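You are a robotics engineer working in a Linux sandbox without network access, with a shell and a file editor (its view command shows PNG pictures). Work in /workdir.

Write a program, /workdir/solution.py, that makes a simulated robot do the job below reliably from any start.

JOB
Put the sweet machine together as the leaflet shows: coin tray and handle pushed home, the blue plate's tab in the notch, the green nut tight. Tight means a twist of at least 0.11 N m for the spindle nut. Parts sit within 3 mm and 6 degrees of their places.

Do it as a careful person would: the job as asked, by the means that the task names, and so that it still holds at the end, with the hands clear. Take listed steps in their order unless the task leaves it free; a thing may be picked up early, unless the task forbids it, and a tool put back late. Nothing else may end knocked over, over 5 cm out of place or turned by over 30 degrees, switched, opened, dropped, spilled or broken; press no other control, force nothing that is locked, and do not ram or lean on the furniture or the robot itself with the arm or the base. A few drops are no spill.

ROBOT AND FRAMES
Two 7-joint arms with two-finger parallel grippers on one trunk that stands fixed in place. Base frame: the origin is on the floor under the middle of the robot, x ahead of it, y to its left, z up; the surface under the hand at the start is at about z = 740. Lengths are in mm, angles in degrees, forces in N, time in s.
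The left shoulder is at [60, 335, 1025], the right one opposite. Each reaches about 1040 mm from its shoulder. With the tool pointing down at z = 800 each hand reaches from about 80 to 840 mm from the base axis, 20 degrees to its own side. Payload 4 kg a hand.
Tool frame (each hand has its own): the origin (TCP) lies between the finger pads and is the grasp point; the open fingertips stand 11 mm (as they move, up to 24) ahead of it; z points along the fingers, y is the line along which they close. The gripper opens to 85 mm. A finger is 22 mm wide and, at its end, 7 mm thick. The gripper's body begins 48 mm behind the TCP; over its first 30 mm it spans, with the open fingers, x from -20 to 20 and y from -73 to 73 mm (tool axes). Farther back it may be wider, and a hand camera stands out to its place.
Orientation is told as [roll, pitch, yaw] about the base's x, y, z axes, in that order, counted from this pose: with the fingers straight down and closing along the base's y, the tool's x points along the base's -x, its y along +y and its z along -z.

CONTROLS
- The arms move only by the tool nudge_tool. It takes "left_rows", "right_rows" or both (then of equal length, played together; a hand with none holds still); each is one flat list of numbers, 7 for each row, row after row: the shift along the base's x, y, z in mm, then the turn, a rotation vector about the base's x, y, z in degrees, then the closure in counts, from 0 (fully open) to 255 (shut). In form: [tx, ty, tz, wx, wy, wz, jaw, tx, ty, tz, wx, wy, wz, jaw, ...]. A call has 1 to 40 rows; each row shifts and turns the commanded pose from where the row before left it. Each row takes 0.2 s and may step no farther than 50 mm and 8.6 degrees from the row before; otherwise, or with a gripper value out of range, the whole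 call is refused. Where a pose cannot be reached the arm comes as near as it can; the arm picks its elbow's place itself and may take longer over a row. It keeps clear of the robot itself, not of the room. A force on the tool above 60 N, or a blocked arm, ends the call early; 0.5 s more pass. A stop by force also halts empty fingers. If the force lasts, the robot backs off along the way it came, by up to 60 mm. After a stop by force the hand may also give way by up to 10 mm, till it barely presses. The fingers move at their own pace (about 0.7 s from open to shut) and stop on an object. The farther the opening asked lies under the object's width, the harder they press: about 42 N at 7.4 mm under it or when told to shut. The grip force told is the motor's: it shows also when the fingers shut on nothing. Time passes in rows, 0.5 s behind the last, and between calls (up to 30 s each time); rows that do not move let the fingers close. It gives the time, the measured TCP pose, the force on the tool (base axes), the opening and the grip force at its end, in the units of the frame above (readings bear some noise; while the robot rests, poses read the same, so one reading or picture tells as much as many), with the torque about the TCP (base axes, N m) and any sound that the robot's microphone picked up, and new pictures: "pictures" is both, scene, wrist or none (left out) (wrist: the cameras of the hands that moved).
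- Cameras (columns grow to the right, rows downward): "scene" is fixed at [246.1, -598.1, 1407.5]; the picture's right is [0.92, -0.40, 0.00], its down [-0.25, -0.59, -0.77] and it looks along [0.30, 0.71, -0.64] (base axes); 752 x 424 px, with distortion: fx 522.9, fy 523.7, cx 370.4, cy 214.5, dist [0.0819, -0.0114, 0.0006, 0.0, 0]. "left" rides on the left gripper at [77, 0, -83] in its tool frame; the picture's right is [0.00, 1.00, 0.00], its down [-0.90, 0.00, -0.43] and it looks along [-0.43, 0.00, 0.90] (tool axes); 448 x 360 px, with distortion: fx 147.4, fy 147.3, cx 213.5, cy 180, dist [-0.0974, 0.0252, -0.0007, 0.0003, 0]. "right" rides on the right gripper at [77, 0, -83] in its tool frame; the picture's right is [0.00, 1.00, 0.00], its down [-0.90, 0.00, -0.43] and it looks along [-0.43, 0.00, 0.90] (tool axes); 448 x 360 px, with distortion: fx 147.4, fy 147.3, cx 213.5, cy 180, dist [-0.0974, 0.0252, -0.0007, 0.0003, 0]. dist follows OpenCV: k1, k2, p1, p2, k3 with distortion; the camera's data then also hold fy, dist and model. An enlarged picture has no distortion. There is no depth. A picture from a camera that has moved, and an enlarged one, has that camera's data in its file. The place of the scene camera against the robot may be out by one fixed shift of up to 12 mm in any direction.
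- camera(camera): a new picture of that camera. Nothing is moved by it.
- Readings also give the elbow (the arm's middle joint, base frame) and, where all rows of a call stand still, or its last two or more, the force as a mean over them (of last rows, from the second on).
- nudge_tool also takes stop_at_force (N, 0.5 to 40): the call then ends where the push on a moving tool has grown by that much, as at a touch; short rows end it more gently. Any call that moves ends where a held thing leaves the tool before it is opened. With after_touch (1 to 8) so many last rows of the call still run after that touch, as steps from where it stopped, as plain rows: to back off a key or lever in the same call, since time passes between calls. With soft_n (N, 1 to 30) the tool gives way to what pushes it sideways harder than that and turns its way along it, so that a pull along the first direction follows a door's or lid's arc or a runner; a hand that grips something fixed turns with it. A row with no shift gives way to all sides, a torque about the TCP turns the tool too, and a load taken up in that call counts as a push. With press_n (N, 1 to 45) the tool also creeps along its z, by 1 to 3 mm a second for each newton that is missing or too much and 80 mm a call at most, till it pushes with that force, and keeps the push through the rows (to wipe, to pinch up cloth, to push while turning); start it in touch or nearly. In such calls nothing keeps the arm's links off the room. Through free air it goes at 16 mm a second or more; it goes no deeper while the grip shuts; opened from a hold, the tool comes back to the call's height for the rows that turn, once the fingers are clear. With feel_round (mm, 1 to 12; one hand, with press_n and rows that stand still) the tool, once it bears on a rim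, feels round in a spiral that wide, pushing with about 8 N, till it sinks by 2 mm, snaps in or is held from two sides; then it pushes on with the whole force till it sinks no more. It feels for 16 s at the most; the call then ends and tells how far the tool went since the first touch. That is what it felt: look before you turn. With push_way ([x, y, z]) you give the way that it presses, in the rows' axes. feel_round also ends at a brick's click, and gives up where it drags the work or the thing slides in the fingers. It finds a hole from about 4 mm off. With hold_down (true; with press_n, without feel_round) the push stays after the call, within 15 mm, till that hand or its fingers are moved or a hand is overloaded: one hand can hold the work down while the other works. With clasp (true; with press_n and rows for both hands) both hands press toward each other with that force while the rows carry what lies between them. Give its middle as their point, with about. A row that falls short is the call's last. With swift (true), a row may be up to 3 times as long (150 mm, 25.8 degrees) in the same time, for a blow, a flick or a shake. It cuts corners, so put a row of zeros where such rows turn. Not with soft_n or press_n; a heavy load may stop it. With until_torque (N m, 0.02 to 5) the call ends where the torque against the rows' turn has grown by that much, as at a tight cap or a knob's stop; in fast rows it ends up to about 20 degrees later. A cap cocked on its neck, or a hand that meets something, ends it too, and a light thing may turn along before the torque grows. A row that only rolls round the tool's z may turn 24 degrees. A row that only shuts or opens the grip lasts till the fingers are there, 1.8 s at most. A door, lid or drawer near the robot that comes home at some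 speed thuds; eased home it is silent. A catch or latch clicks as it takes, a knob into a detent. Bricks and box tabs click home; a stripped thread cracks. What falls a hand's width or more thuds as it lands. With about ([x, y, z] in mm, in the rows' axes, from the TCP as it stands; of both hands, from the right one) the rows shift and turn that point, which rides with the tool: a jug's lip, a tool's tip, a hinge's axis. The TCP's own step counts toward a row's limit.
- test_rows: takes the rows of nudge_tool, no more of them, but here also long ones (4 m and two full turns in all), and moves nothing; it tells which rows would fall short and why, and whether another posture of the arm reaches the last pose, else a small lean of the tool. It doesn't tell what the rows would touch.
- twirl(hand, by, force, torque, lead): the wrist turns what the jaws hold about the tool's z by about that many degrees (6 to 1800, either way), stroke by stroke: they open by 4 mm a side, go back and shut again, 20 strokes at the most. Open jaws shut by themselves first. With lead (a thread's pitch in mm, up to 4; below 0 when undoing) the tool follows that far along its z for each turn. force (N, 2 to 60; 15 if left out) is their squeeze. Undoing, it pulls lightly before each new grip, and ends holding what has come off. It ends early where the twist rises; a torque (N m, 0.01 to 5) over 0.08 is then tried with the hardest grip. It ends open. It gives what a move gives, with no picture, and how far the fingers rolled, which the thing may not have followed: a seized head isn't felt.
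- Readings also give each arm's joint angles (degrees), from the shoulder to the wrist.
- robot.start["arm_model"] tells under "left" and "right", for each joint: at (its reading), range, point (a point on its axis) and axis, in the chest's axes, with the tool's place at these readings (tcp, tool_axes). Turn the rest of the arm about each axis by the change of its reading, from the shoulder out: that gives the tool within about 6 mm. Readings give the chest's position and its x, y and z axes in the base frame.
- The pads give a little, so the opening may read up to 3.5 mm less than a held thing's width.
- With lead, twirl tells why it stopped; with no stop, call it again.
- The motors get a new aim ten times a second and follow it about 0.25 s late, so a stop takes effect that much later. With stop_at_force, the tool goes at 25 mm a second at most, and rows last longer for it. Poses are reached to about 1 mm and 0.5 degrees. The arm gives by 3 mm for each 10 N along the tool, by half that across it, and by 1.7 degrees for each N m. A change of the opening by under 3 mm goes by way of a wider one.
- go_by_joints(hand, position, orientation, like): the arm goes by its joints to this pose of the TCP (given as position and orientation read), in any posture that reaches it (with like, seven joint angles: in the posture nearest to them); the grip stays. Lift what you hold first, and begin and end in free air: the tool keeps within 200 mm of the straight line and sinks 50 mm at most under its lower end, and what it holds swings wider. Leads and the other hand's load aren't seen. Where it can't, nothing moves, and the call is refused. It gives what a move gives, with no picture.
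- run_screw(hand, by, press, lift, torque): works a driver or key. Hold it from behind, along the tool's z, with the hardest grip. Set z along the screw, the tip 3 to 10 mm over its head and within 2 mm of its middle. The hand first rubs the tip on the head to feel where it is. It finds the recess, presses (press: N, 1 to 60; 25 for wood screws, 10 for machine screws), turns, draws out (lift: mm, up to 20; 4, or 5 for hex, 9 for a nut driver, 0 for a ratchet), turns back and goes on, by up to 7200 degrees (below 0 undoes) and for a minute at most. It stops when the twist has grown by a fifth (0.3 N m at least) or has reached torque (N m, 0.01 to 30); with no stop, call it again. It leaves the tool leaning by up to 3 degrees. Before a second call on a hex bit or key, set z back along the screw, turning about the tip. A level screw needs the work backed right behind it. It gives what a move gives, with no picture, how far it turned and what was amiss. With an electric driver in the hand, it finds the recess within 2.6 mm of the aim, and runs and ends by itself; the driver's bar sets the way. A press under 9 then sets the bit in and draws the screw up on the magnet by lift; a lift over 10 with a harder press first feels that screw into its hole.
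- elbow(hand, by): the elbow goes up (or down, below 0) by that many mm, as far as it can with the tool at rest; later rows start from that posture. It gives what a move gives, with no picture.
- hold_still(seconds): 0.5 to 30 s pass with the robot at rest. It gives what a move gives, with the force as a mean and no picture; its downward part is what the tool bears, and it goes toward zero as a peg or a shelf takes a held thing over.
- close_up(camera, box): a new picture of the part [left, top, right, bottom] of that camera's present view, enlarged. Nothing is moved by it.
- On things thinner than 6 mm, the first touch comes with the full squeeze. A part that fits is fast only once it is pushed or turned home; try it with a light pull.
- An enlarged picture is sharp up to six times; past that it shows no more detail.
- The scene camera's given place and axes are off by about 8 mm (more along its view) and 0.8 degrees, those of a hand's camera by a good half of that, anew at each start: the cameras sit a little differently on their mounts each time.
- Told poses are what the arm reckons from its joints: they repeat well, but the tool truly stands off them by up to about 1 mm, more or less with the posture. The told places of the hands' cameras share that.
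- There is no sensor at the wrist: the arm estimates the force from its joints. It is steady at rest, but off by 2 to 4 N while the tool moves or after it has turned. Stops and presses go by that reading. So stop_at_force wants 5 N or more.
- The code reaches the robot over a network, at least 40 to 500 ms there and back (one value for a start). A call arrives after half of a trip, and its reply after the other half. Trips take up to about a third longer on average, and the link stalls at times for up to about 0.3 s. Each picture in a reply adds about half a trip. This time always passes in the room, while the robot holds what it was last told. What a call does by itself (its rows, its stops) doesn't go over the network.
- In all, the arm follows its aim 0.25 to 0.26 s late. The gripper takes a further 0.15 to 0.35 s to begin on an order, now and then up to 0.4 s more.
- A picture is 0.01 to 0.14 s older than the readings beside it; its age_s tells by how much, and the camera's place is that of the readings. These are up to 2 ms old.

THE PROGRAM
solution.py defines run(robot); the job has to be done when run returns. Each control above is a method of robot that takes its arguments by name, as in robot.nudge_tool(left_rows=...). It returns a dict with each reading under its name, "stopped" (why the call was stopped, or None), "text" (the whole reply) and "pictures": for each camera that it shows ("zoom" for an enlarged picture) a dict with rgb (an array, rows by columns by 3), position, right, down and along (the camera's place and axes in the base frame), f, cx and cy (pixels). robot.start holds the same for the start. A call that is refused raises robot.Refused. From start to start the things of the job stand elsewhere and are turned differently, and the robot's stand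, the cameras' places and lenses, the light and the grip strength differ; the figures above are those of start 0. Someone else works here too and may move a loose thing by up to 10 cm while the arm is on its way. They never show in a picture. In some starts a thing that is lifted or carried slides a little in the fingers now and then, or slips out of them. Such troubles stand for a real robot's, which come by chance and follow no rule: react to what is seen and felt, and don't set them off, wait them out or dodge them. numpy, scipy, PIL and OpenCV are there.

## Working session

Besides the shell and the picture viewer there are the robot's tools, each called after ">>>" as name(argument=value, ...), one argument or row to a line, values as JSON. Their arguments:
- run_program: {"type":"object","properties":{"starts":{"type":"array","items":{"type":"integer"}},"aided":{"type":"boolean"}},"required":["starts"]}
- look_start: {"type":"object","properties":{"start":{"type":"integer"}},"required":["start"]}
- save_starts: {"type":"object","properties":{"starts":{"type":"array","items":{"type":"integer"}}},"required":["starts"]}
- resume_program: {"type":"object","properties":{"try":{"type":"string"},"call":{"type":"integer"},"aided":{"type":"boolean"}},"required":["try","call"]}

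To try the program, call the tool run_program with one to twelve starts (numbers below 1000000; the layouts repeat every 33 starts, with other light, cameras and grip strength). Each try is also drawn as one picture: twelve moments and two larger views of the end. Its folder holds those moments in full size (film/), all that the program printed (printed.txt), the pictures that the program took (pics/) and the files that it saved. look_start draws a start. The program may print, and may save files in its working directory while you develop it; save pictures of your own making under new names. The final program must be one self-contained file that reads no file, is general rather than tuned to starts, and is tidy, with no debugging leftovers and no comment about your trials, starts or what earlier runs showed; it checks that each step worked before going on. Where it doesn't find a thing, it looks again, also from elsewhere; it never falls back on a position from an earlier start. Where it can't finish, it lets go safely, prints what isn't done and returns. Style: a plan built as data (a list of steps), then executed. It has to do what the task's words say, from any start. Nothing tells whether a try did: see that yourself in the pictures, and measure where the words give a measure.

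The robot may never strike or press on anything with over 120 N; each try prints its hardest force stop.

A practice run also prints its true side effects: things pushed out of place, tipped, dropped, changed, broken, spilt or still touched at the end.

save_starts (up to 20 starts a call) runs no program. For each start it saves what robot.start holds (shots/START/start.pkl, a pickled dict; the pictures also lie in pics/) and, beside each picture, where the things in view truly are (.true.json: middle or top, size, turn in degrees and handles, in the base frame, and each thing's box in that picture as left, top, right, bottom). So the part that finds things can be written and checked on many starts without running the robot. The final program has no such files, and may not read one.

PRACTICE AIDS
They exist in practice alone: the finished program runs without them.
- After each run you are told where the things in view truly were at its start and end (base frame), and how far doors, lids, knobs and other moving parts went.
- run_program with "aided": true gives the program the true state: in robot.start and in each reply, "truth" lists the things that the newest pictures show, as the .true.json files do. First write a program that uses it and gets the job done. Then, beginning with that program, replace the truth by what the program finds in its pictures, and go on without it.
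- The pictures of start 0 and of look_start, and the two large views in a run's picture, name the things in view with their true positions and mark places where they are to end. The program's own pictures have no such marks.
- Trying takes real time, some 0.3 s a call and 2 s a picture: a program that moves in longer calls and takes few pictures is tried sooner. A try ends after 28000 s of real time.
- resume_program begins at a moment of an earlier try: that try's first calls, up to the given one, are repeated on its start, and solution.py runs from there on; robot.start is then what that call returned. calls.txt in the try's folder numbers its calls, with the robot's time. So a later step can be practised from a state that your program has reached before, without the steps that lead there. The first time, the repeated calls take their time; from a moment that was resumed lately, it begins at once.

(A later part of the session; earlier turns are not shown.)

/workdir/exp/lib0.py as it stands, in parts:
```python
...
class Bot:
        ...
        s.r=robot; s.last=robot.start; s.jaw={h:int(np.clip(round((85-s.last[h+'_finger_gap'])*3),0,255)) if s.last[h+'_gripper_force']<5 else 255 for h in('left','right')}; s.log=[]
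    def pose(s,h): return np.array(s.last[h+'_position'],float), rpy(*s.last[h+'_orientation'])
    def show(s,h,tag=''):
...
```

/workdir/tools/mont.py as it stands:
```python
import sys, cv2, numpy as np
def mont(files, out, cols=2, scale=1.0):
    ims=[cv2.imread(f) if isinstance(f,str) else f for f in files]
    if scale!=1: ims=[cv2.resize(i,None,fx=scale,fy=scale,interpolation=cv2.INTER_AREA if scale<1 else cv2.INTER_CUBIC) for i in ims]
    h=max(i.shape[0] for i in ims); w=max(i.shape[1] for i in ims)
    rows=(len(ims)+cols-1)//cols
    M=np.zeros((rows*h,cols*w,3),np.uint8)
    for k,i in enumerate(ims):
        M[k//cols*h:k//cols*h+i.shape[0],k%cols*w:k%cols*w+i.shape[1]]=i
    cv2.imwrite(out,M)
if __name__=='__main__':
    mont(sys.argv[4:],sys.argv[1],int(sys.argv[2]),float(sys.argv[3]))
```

View /workdir/tmp/a.png

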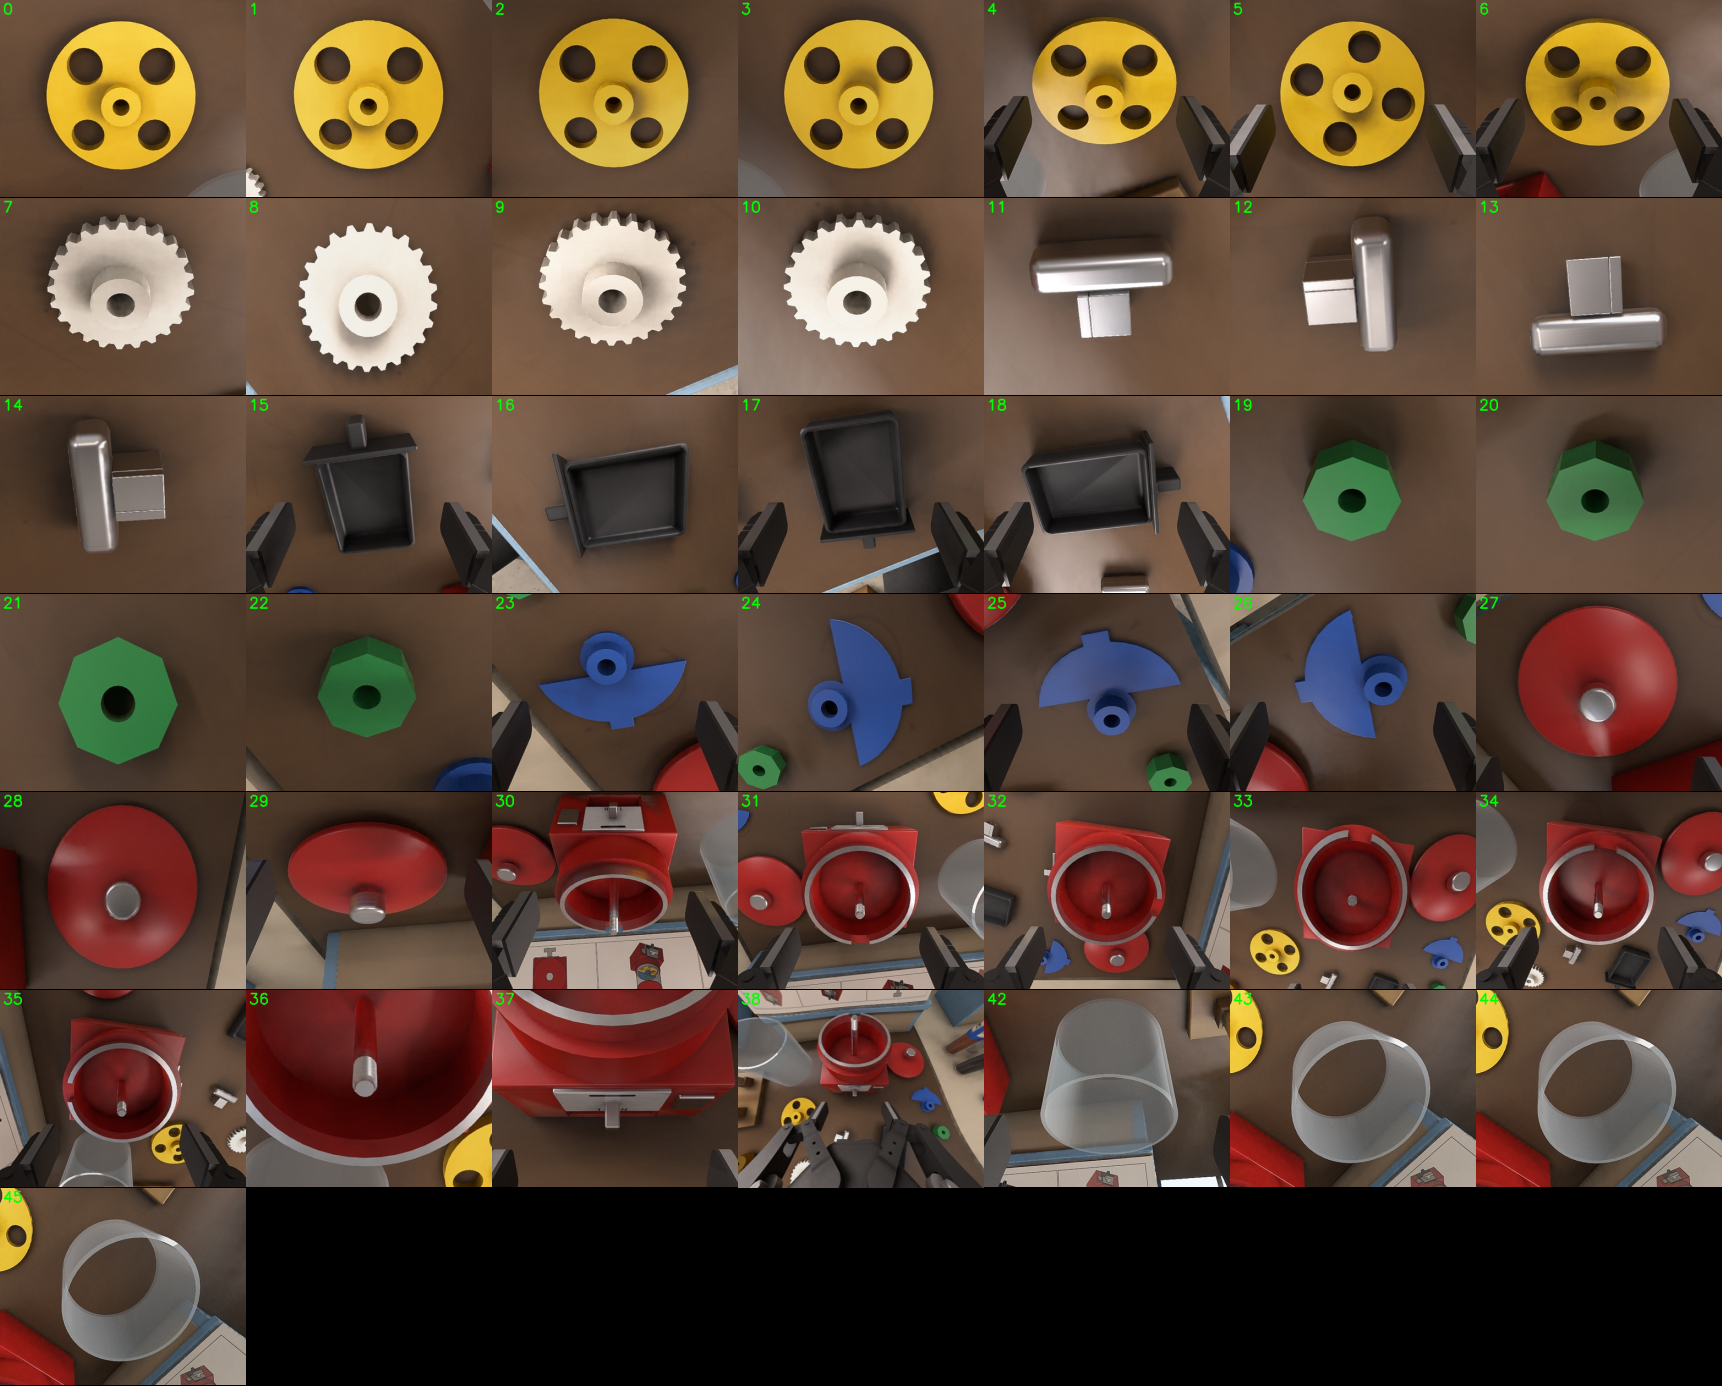

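View /workdir/tmp/b.png

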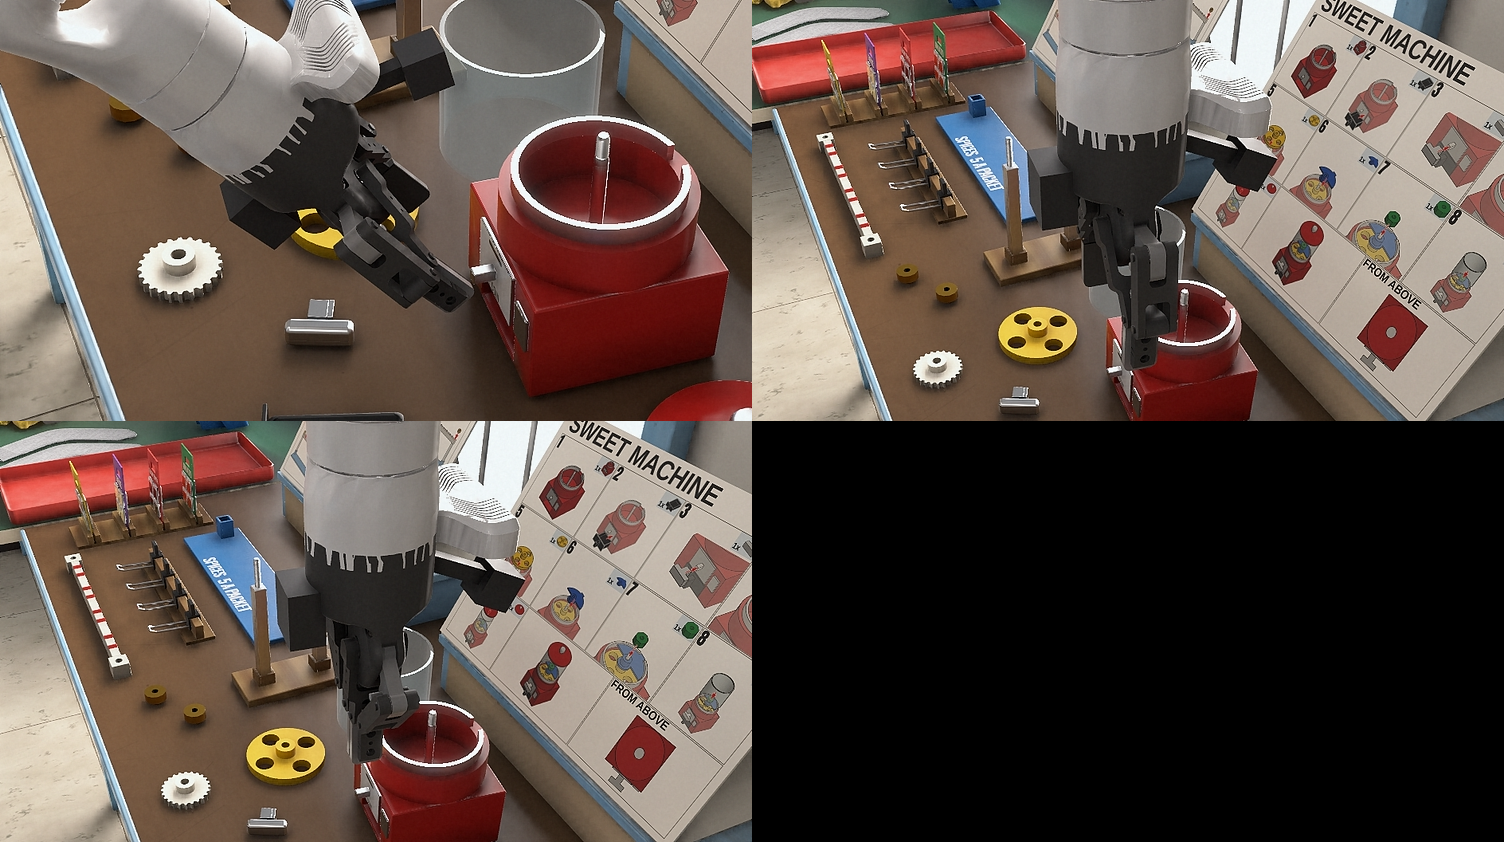

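```bash
cd /workdir; mkdir -p src; cat > src/a_geom.py <<'EOF'
"""Assembles the sweet machine in the order of its leaflet.

The parts are found by fitting their shapes to the edges in the hand cameras' pictures.
Grasps are chosen by checking reach and clearance. PLAN, at the end, lists the steps.
Lengths are in mm, angles in degrees, forces in N; poses are 4 x 4 matrices.
"""
from collections import namedtuple
from itertools import product

import cv2
import numpy as np
from scipy.spatial.transform import Rotation

# ---------------------------------------------------------------- poses

UP = np.array([0.0, 0.0, 1.0])


def pose(position=(0, 0, 0), turn=(0, 0, 0)):
    """The pose with this position and this rotation vector."""
    result = np.eye(4)
    result[:3, :3] = cv2.Rodrigues(np.radians(np.asarray(turn, float)))[0]
    result[:3, 3] = position
    return result


def flat(x=0.0, y=0.0, z=0.0, yaw=0.0):
    return pose((x, y, z), (0, 0, yaw))


def inverse(frame):
    return np.linalg.inv(frame)


def carry(frame, points):
    """Points given in a frame, expressed in that frame's parent."""
    return np.asarray(points, float) @ frame[:3, :3].T + frame[:3, 3]


def turn_of(frame):
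    return Rotation.from_matrix(frame[:3, :3]).as_rotvec(degrees=True)


def yaw_of(frame):
    return np.degrees(np.arctan2(frame[1, 0], frame[0, 0]))


def lean_of(frame):
    return np.degrees(np.arccos(np.clip(frame[2, 2], -1, 1)))


def wrap(angle, period=360.0):
    return (angle + period / 2) % period - period / 2


def length(vectors):
    return np.linalg.norm(vectors, axis=-1)


def unit(vectors):
    return vectors / np.maximum(length(vectors), 1e-9)[..., None]


def around(angles):
    """Level unit vectors at these bearings."""
    angles = np.radians(angles)
    return np.stack([np.cos(angles), np.sin(angles), np.zeros_like(angles)], -1)


def spaced(start, end, pitch):
    """The middles of equal pieces, at most pitch long, between two points."""
    count = int(np.ceil(length(end - start) / pitch))
    return start + np.outer((np.arange(count) + 0.5) / count, end - start)


# ---------------------------------------------------------------- shapes

class Prism:
    """An upright convex body between two heights, less its holes, with rounded edges."""

    def __init__(self, low, high, holes=(), fillet=0.0):
        self.low, self.high, self.holes, self.fillet = low, high, holes, fillet

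    def distance(self, points):
        height = points[..., 2]
        result = np.maximum(self.side_distance(points), np.maximum(self.low - height, height - self.high))
        for hole in self.holes:
            result = np.maximum(result, -hole.distance(points))
        return result

    def span(self, points, rays, inset=0.0):
        """Where rays enter and leave the body, its holes aside."""
        enter, leave = self.side_span(points, rays, inset)
        rise = np.where(np.abs(rays[:, 2]) < 1e-9, 1e-9, rays[:, 2])
        ends = (np.array([[self.low + inset], [self.high - inset]]) - points[:, 2]) / rise
        return np.maximum(np.maximum(enter, ends.min(0)), 0), np.minimum(leave, ends.max(0))

    def hides(self, points, rays):
        enter, leave = self.span(points, rays, 0.35 * self.fillet)
        hidden = enter < leave
        for hole in self.holes:
            first, last = hole.span(points, rays)
            hidden &= ~((first <= enter + 1e-6) & (last >= leave - 1e-6))
        return hidden

    def edges(self, eye, pitch):
        """Points on the edges, the edges' directions, and for each a point just outside."""
        points, along, outward = self.outline(eye, pitch, self.low, self.high)
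        if self.fillet:
            points = points - self.fillet * outward
            across = unit(np.cross(along, eye - points))
            share = np.sum(across * unit(outward), 1)
            keep = (np.abs(share) > 0.7) & (self.side_distance(points) < 0.01 - self.fillet)
            keep &= np.abs(points[:, 2] - (self.low + self.high) / 2) < (self.high - self.low) / 2 - self.fillet + 0.01
            outward = (across * np.sign(share)[:, None])[keep]
            points, along = points[keep] + self.fillet * outward, along[keep]
        found = [(points, along, points + 0.15 * outward)]
        for hole in self.holes:
            points, along, outward = hole.outline(eye, pitch, max(hole.low, self.low), min(hole.high, self.high))
            points = points[outward[:, 2] != 0]
            along, outward = along[outward[:, 2] != 0], outward[outward[:, 2] != 0]
            found.append((points, along, points + 0.15 * outward * (-1, -1, 1)))
        return [np.concatenate(column) for column in zip(*found)]


class Disc(Prism):
    def __init__(self, radius, low, high, holes=(), fillet=0.0, centre=(0, 0)):
        super().__init__(low, high, holes, fillet)
        self.radius, self.centre = radius, np.array([centre[0], centre[1], 0.0])

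    def side_distance(self, points):
        return np.hypot(points[..., 0] - self.centre[0], points[..., 1] - self.centre[1]) - self.radius

    def side_span(self, points, rays, inset):
        offset, way = (points - self.centre)[:, :2], rays[:, :2]
        square = np.sum(way * way, 1) + 1e-12
        middle = -np.sum(offset * way, 1) / square
        half = np.sqrt(np.maximum(middle ** 2 - (np.sum(offset ** 2, 1) - (self.radius - inset) ** 2) / square, 0))
        return middle - half, middle + half

    def outline(self, eye, pitch, low, high):
        radial = around(np.linspace(0, 360, int(6.3 * self.radius / pitch) + 4, endpoint=False))
        found = [(self.centre + self.radius * radial + height * UP, np.cross(UP, radial), radial + side * UP)
                 for height, side in ((low, -1), (high, 1))]
        x, y = (eye - self.centre)[:2]
        if np.hypot(x, y) > self.radius:
            graze = np.arccos(self.radius / np.hypot(x, y)) * np.array([-1, 1])
            for normal in around(np.degrees(np.arctan2(y, x) + graze)):
                foot = self.centre + self.radius * normal
                found.append(np.broadcast_arrays(spaced(foot + low * UP, foot + high * UP, pitch), UP, normal))
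        return [np.concatenate(column) for column in zip(*found)]


class Block(Prism):
    def __init__(self, corners, low, high, holes=(), fillet=0.0):
        super().__init__(low, high, holes, fillet)
        self.corners = np.array([(corner[0], corner[1], 0.0) for corner in corners])
        self.sides = unit(np.roll(self.corners, -1, 0) - self.corners)
        self.normals = np.cross(self.sides, UP)
        self.offsets = np.sum(self.normals * self.corners, 1)

    def side_distance(self, points):
        return (points @ self.normals.T - self.offsets).max(-1)

    def side_span(self, points, rays, inset):
        rate = rays @ self.normals.T
        rate[np.abs(rate) < 1e-9] = 1e-9
        meet = (self.offsets - inset - points @ self.normals.T) / rate
        return np.where(rate < 0, meet, -np.inf).max(1), np.where(rate > 0, meet, np.inf).min(1)

    def outline(self, eye, pitch, low, high):
        found = []
        for i, (corner, along, normal) in enumerate(zip(self.corners, self.sides, self.normals)):
            points = spaced(corner, self.corners[(i + 1) % len(self.corners)], pitch)
            found += [(points + low * UP, along, normal - UP), (points + high * UP, along, normal + UP)]
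            if normal @ self.normals[i - 1] < 0.9:
                found.append((spaced(corner + low * UP, corner + high * UP, pitch), UP, normal + self.normals[i - 1]))
        counts = [len(points) for points, _, _ in found]
        points, along, outward = zip(*found)
        return np.concatenate(points), np.repeat(along, counts, 0), np.repeat(outward, counts, 0)


def box(x0, x1, y0, y1, low, high, holes=(), fillet=0.0):
    return Block([(x0, y0), (x1, y0), (x1, y1), (x0, y1)], low, high, holes, fillet)


def bar(half_width, y0, y1, low, high, holes=(), fillet=0.0):
    return box(-half_width, half_width, y0, y1, low, high, holes, fillet)


def bore(radius, centre=(0, 0)):
    return Disc(radius, -1, 200, centre=centre)


def visible_edges(solids, eye, pitch, opaque=True):
    """The edge points of a shape that an eye at this place sees, and their directions."""
    points, along, outside = (np.concatenate(c) for c in zip(*(solid.edges(eye, pitch) for solid in solids)))
    rays = unit(eye - outside)
    seen = length(np.cross(rays, along)) > 0.25
    for solid in solids if opaque else ():
        seen &= ~solid.hides(outside, rays)
    return points[seen], along[seen]


EOF
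cat > tools/vis0.py <<'EOF'
import sys,pickle; sys.path[:0]=['/workdir/src','/workdir/tools']
from a_geom import *
from mont import mont
class View:
    def __init__(s,p):
        s.rgb=p['rgb']; s.im=cv2.GaussianBlur(p['rgb'].astype(np.float32),(0,0),0.8); s.f=p['f']; s.c=np.array([p['cx'],p['cy']])+OFF
        s.T=np.eye(4); A=np.array([p['right'],p['down'],p['along']]).T; s.T[:3,:3]=Rotation.from_matrix(A).as_matrix(); s.T[:3,3]=p['position']
    def px(s,Q): return Q[...,:2]/Q[...,2:]*s.f+s.c
OFF=-0.5
def match(v,T,P,Tn,reach):
    uv=v.px(carry(T,P)); t=unit(v.px(carry(T,P+.1*Tn))-uv); n=t[:,::-1]*[1,-1]
    r=int(np.ceil(reach))+2; k=np.arange(-r,r+1)
    prof=0
    for o in(-1.5,0,1.5):
        g=(uv[:,None]+k[None,:,None]*n[:,None]+o*t[:,None]).astype(np.float32)
        prof=prof+cv2.remap(v.im,g[...,0],g[...,1],cv2.INTER_LINEAR,borderMode=cv2.BORDER_REPLICATE)/3
    G=length(prof[:,2:]-prof[:,:-2])/2
    a,b,c=G[:,:-2],G[:,1:-1],G[:,2:]
    pk=(b>a)&(b>=c)&(b>2.5)&(b>0.3*cv2.dilate(G,np.ones((1,9)))[:,1:-1])
    H,W=v.im.shape[:2]; pk&=((uv>3)&(uv<[W-4,H-4])).all(1)[:,None]
    off=k[2:-2]+0.5*(a-c)/np.minimum(a-2*b+c,-1e-6)
    sc=np.where(pk,b/(b+10)*np.exp(-.5*(off/(.7*reach))**2),0); j=sc.argmax(1); i=np.arange(len(P))
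    ok=sc[i,j]>0
    return uv+n*np.where(ok,off[i,j],0)[:,None],n,np.where(ok,b[i,j]/(b[i,j]+6),0)
def all_edges(solids,eye,pitch,opaque):
    points, along, outside = (np.concatenate(c) for c in zip(*(solid.edges(eye, pitch) for solid in solids)))
    if opaque is None: return points
    rays = unit(eye - outside)
    seen = length(np.cross(rays, along)) > 0.25
    for solid in solids if opaque else ():
        seen &= ~solid.hides(outside, rays)
    return points,along,seen
def bundle(views,build,x0,sig,reaches,opaque=True,pitch=1.317):
    # build(x)->list of (solids,T cam<-obj)
    x=np.array(x0,float); x0=x.copy(); sig=np.array(sig,float)
    for reach in reaches:
        B=build(x); M=[]
        for v,(S,T) in zip(views,B):
            P,Tn,seen=all_edges(S,inverse(T)[:3,3],pitch,opaque); sc=v.f/np.mean(carry(T,P)[:,2])
            rp=max(1.5,reach*sc)
            uv,n,w=match(v,T,P[seen],Tn[seen],rp); M.append((seen,uv,n,w,rp))
        def res(x):
            out=[]
            for v,(S,T),(seen,uv,n,w,rp) in zip(views,build(x),M):
                P=all_edges(S,inverse(T)[:3,3],pitch,None)[seen]; out.append(np.sum((v.px(carry(T,P))-uv)*n,1))
            return np.concatenate(out)
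        r0=res(x); J=np.zeros((len(r0),len(x)))
        for i in range(len(x)):
            if sig[i]<1e-3: continue
            for e in(1e-3,-1e-3):
                d=np.zeros(len(x)); d[i]=e
                try: J[:,i]=(res(x+d)-r0)/e; break
                except IndexError: pass
        w0=np.concatenate([m[3] for m in M]); rp=np.concatenate([np.full(len(m[3]),m[4]) for m in M]); dx=np.zeros(len(x))
        for it in range(8):
            r=r0+J@dx; w=w0/(1+(r/(rp*(.6 if it<3 else .3)))**2)**2
            dx=-np.linalg.solve(J.T@(J*w[:,None])+np.diag(1/sig**2),J.T@(w*r0)+(x-x0)/sig**2)
        x=x+dx
    r=r0+J@dx; print('n',len(r),'inl',np.mean((np.abs(r)<.7)&(w0>0)).round(3),'med',np.median(np.abs(r[w0>0])).round(3))
    return x
def draw(v,S,T,k=2,opaque=True):
    im=cv2.resize(v.rgb[...,::-1],None,fx=k,fy=k,interpolation=cv2.INTER_CUBIC)
    P,_=visible_edges(S,inverse(T)[:3,3],1.5,opaque)
    for u in (v.px(carry(T,P))+.5)*k-.5: cv2.circle(im,(int(u[0]*16),int(u[1]*16)),12,(0,255,0),-1,cv2.LINE_AA,4)
    return im
def load(f): 
    L=pickle.load(open(f,'rb')); return [View(l['pic']) for l in L],L
np.set_printoptions(precision=2,suppress=True,linewidth=200)
EOF
cat > tools/m1.py <<'EOF'
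import vis0
from vis0 import *
def wheel(R,t,rh,H,rb,rp,dp): return [Disc(R,0,t,[bore(rb)]+[bore(rp,c*dp) for c in around([0,90,180,270])]),Disc(rh,t,H,[bore(rb)])]
for off in(-.5,0):
  vis0.OFF=off
  V,L=load('runs/004_start0/log.pkl'); V=V[:7]
  def build(x):
    D=pose(x[:3],x[3:6]); O=flat(*x[6:10]); S=wheel(*x[10:17])
    return [(S,inverse(pose(x[17+3*i:20+3*i])@v.T@D)@O) for i,v in enumerate(V)]
  x=bundle(V,build,[0]*6+[512,133,740,-75,47,10,12,22,4.5,11,31]+[0]*21,[5]*3+[1]*3+[2,2,2,5]+[1]*7+[.01]*21,[6,4,3,2,1,.5,.3,.3])
  print(x[:6],x[6:10],x[10:17]); print(x[17:].reshape(-1,3).T)
mont([draw(v,*b) for v,b in zip(V,build(x))][3:7],'tmp/a.png',2,.8)
EOF
time python3 tools/m1.py
```

```text
n 7070 inl 0.946 med 0.13
[ 0.49  1.4  -8.6   0.12  0.19  0.08] [512.38 133.39 750.03 -74.97] [46.99  0.05 11.97 11.96  5.03 10.81 30.98]
[[ 0.   -0.01  0.01 -0.01  0.02  0.01 -0.01]
 [-0.01  0.01 -0.    0.01  0.   -0.01  0.  ]
 [-0.    0.   -0.    0.    0.01 -0.   -0.01]]
n 7073 inl 0.938 med 0.131
[ 0.57  1.55 -8.64  0.1   0.22  0.05] [512.39 133.39 750.03 -74.94] [46.99  0.04 11.97 11.99  5.03 10.81 30.98]
[[ 0.   -0.01  0.01 -0.01  0.01  0.01 -0.01]
 [-0.01  0.01 -0.01  0.01  0.   -0.01  0.  ]
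 [-0.    0.   -0.    0.    0.01 -0.   -0.01]]
real	0m8.013s
user	0m9.538s
sys	0m0.328s
```

```bash
cd /workdir; cat > tools/m1.py <<'EOF'
import vis0
from vis0 import *
def wheel(R,t,rh,H,rb,rp,dp): return [Disc(R,0,t,[bore(rb)]+[bore(rp,c*dp) for c in around([0,90,180,270])]),Disc(rh,t,H,[bore(rb)])]
V,L=load('runs/004_start0/log.pkl'); V=V[:7]
def build(x):
    D=pose(x[:3],x[3:6]); O=flat(*x[6:10]); S=wheel(*x[10:17])
    return [(S,inverse(pose(x[17+3*i:20+3*i])@v.T@D)@O) for i,v in enumerate(V)]
for sg in(.0001,.2):
  x=bundle(V,build,[.5,1.4,-8.6,0,0,0]+[512.4,133.4,740,-75,47,10,12,22,5,11,31]+[0]*21,[5]*3+[1]*3+[2,2,2,5]+[1]*7+[sg]*21,[1,.5,.3,.3])
  print(x[:6],x[6:10],x[10:17]); print(x[17:].reshape(-1,3).T)
V,L=load('runs/004_start0/log.pkl'); V3,L3=load('runs/003_start0/log.pkl')
D=pose([.49,1.4,-8.6],[.12,.19,.08])
def ortho(v,O,ax,rng,res=6):
    # ax: (origin,e1,e2) in object frame
    a=np.arange(rng[0],rng[1],1/res); b=np.arange(rng[3],rng[2],-1/res)
    P=np.array(ax[0])+a[None,:,None]*np.array(ax[1])+b[:,None,None]*np.array(ax[2])
    g=v.px(carry(inverse(v.T@D)@O,P)).astype(np.float32)
    im=cv2.remap(v.rgb[...,::-1],g[...,0],g[...,1],cv2.INTER_CUBIC); im=(255*(im/255.)**.7).astype(np.uint8)
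    for t in range(int(np.ceil(rng[0]/10))*10,rng[1],10):
        cv2.putText(im,str(t),(int((t-rng[0])*res)-8,12),0,.35,(0,255,0))
        for u in range(int(np.ceil(rng[2]/10))*10,rng[3],10):
            cv2.circle(im,(int((t-rng[0])*res),int((rng[3]-u)*res)),1,(0,255,0)); cv2.putText(im,str(u),(0,int((rng[3]-u)*res)+4),0,.35,(0,255,0))
    return im
X,Y,Z=np.eye(3)
B=flat(617,-19.3,740,-98)
ims=[ortho(V3[5],B,((0,-62,0),X,Z),(-70,70,-5,110),4),ortho(V3[8],B,((0,0,0),(.6,.8,0),Z),(-70,70,30,145),4),ortho(V[33],B,((0,0,128),X,Y),(-70,70,-50,65),4),
ortho(V[16],flat(410,-74,740,-112),((0,0,20),X,Y),(-70,70,-57,57),4),ortho(V3[11],flat(410,-74,740,-112),((0,0,0),Y,Z),(-70,70,-37,77),4),ortho(V[24],flat(510,-204,740,-109),((0,0,3),X,Y),(-70,70,-57,57),4),
ortho(V[12],flat(452,34,740,-26),((0,0,16),X,Y),(-35,35,-28,28),8),ortho(V3[14],flat(636,-172,740,-90),((0,0,0),X,Z),(-70,70,-37,77),4),ortho(V[8],flat(385,124,740,-126),((0,0,8),X,Y),(-35,35,-28,28),8)]
mont(ims,'tmp/a.png',3,1)
EOF
time python3 tools/m1.py
```

```text
n 5186 inl 0.901 med 0.152
[ 0.59  1.39 -8.67  0.11  0.15  0.12] [512.39 133.38 740.3  -75.03] [46.99  9.81 11.97 21.64  5.04 10.81 30.98]
[[0. 0. 0. 0. 0. 0. 0.]
 [0. 0. 0. 0. 0. 0. 0.]
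 [0. 0. 0. 0. 0. 0. 0.]]
n 5188 inl 0.93 med 0.066
[ 0.81  1.3  -8.73  0.06  0.09  0.11] [512.35 133.4  740.53 -75.03] [46.96  9.8  11.96 21.61  5.03 10.81 30.97]
[[-0.04 -0.07  0.05 -0.13  0.15  0.09 -0.05]
 [ 0.01  0.09 -0.05  0.08  0.04 -0.1  -0.07]
 [-0.06  0.08  0.09 -0.03  0.13 -0.15 -0.06]]
real	0m3.598s
user	0m4.315s
sys	0m0.351s
```

View /workdir/tmp/a.png

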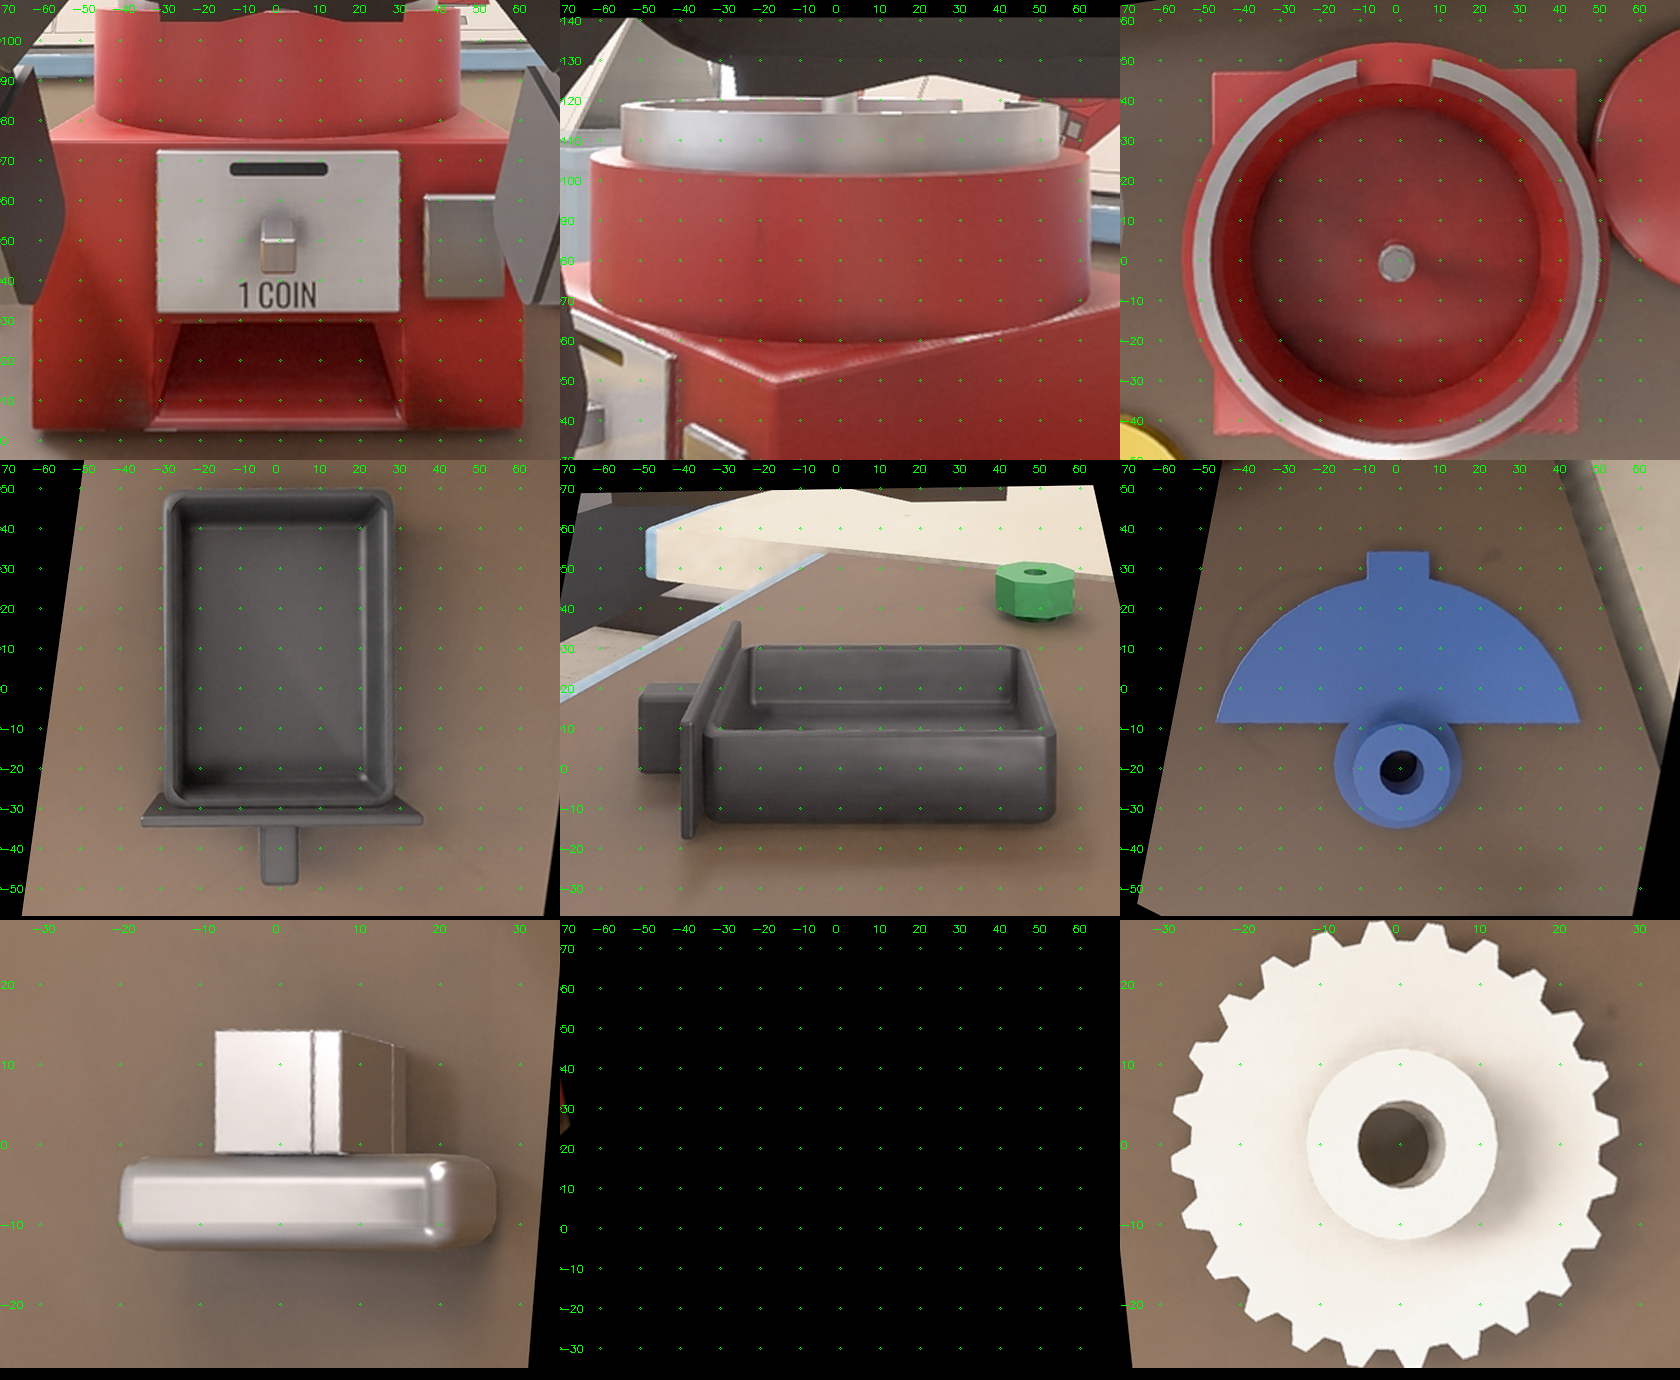

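```bash
cd /workdir; cat > tools/m2.py <<'EOF'
from vis0 import *
V,L=load('runs/004_start0/log.pkl'); V3,L3=load('runs/003_start0/log.pkl')
D=pose([.6,1.39,-8.67],[.11,.15,.12])
def gear(R,t,Rt,w0,w1,rh,H,rb): return [Disc(R,0,t,[bore(rb)]),Disc(rh,t,H,[bore(rb)])]+[Block(carry(flat(yaw=a),[(24,-w0,0),(Rt,-w1,0),(Rt,w1,0),(24,w0,0)]),0,t) for a in range(0,360,15)]
def plate(R,t,y0,tw,ty,rd,rh,H,rb):
    a=np.degrees(np.arcsin(y0/R)); return [Block(R*around(np.linspace(a,180-a,21)),0,t),bar(tw,40,ty,0,t),Disc(rd,0,t,[bore(rb)]),Disc(rh,t,H,[bore(rb)])]
def nut(R,z0,H,rb): return [Block(R*around(np.arange(8)*45.),z0,H,[bore(rb)])]
def handle(w,y0,y1,sw,h,f,h0,h1,sk): return [bar(w,y0,y1,h0,h1,fillet=f),bar(sw,y1,14,0,h,[bar(sk,0,15,8-sk,8+sk)])]
def tray(w,y0,h,pw,py0,py1,ph,kw,ky,k0,k1): return [bar(w,y0,50,0,h,[bar(w-2.5,y0+2.5,47.5,3,30)],1.0),bar(pw,py0,py1,0,ph,fillet=.8),bar(kw,ky,py0,k0,k1,fillet=1.2)]
def lid(R,z0,z1,rk,k0,k1): return [Disc(R,z0,z1,fillet=1.5),Disc(rk,k0,k1,fillet=2)]
def base(w,z0,h,R,hs,Ro,Ri,hr,nw,rs,H,pw,pt,p0,p1,sw,sy,sz,lw,l0,l1):
    return [bar(w,-w,w,z0,h,[bar(lw,-w-.01,20,l0,l1)]),Disc(R,h,hs,[bore(Ri)]),Disc(Ro,hs,hr,[bore(Ri),bar(nw,48,56,hs-1,hr+1)]),Disc(rs,h,H),bar(pw,-w-pt,-w,p0,p1),bar(sw,sy,-w,sz-sw,sz+sw)]
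jobs=dict(gear=(gear,V[7:11],[385,124,740,-126+4],[25.3,8,27.5,2.5,1,11,18,5]),
plate=(plate,V[23:27],[*carry(flat(510,-204,740,-109),[0,-18.5,0]),-109],[47,3,10,7.5,53,16,11,15,5]),
nut=(nut,V[19:23],[427,-208,740,-76],[15,3,16,4]),
handle=(handle,V[11:15]+[V3[10]],[452,34,740,-26],[22,-14,-1.5,8,16,3,0,16,4.4]),
tray=(tray,V[15:19]+[V3[11]],[410,-74,740,-112],[29,-30,20,34,-34,-31,26,5,-50,3,20]),
lid=(lid,V[27:30]+[V3[15]],[636,-172,740,0],[61,8,13,11,29,43]),
base=(base,V[30:38]+[V3[i] for i in(1,3,5,6,8)],[617,-19.3,740,-98],[62,2,76,61,109,54,50,121,10,4,145,30,2,33,73,4,-80,54,31,4,30]))
ims=[]
for n in sys.argv[1:]:
    f,vs,p,d=jobs[n]; k=4+len(d)
    def build(x):
        O=flat(*x[:4]); S=f(*x[4:k])
        return [(S,inverse(pose(x[k+3*i:k+3+3*i])@v.T@D)@O) for i,v in enumerate(vs)]
    x=bundle(vs,build,p+d+[0]*3*len(vs),[2,2,1e-4,3]+[.3]*len(d)+[.03]*3*len(vs),[1.5,1.5,1,1,.7,.5,.3])
    print(n,x[:4],dict(zip(f.__code__.co_varnames,x[4:k].round(2).tolist()))); print(x[k:].reshape(-1,3).T)
    ims+=[draw(v,*b) for v,b in zip(vs,build(x))][-(2 if n!='base' else 9):]
mont(ims,'tmp/a.png',3,.65)
EOF
time python3 tools/m2.py gear plate nut handle tray lid; cp tmp/a.png tmp/b.png; python3 tools/m2.py base
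```

```text
n 3291 inl 0.6 med 0.204
gear [ 385.48  124.42  740.   -121.34] {'R': 25.6, 't': 7.94, 'Rt': 28.09, 'w0': 3.06, 'w1': 0.96, 'rh': 11.0, 'H': 17.85, 'rb': 5.08}
[[-0.03  0.06  0.01 -0.04]
 [-0.01 -0.07  0.03  0.04]
 [-0.03  0.    0.01  0.02]]
n 1920 inl 0.696 med 0.246
plate [ 492.19 -197.35  740.   -109.15] {'R': 46.89, 't': 3.05, 'y0': 10.3, 'tw': 7.75, 'ty': 53.02, 'rd': 16.0, 'rh': 10.99, 'H': 15.01, 'rb': 5.01}
[[-0.02 -0.04  0.02  0.04]
 [ 0.01 -0.02  0.02 -0.  ]
 [-0.02  0.   -0.    0.01]]
n 674 inl 0.688 med 0.253
nut [ 426.62 -206.75  740.    -75.85] {'R': 15.06, 'z0': 3.56, 'H': 16.03, 'rb': 4.29}
[[ 0.02  0.    0.   -0.02]
 [ 0.02 -0.04  0.03 -0.01]
 [ 0.02 -0.01 -0.   -0.01]]
n 811 inl 0.555 med 0.459
handle [451.72  34.19 740.   -25.93] {'w': 21.92, 'y0': -13.72, 'y1': -1.17, 'sw': 7.94, 'h': 15.88, 'f': 3.67, 'h0': 0.31, 'h1': 15.37, 'sk': 4.35}
[[ 0.02 -0.01 -0.   -0.01 -0.  ]
 [-0.   -0.02  0.    0.02 -0.  ]
 [ 0.01 -0.   -0.   -0.01  0.  ]]
n 2685 inl 0.503 med 0.51
tray [ 410.23  -74.16  740.   -111.84] {'w': 29.4, 'y0': -30.15, 'h': 20.48, 'pw': 33.98, 'py0': -33.36, 'py1': -30.54, 'ph': 25.87, 'kw': 4.8, 'ky': -50.03, 'k0': 3.0, 'k1': 19.83}
[[ 0.    0.01  0.   -0.01 -0.  ]
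 [ 0.01 -0.   -0.01  0.   -0.  ]
 [ 0.    0.   -0.   -0.    0.  ]]
n 1459 inl 0.714 med 0.198
lid [ 635.82 -171.86  740.     -0.08] {'R': 60.82, 'z0': 7.43, 'z1': 13.48, 'rk': 11.62, 'k0': 29.29, 'k1': 43.3}
[[ 0.01 -0.01  0.   -0.  ]
 [ 0.    0.01 -0.01 -0.  ]
 [ 0.01 -0.    0.   -0.01]]
n 20018 inl 0.649 med 0.184
base [617.15 -18.4  740.   -97.66] {'w': 61.65, 'z0': 2.63, 'h': 75.08, 'R': 61.0, 'hs': 107.14, 'Ro': 53.83, 'Ri': 49.32, 'hr': 119.08, 'nw': 10.05, 'rs': 4.14, 'H': 144.8, 'pw': 29.88, 'pt': 2.41, 'p0': 33.04, 'p1': 72.87, 'sw': 3.96, 'sy': -80.05, 'sz': 53.44, 'lw': 31.0, 'l0': 4.0, 'l1': 30.0}
[[-0.04  0.05  0.06 -0.03 -0.05 -0.   -0.    0.   -0.02  0.02 -0.01  0.   -0.  ]
 [-0.08  0.05 -0.06 -0.01  0.07  0.    0.03 -0.02  0.   -0.02  0.01  0.    0.01]
 [-0.03  0.01  0.02 -0.    0.01  0.03  0.02  0.01 -0.03 -0.   -0.01  0.02  0.  ]]
real	0m7.477s
user	0m9.538s
sys	0m0.264s
```

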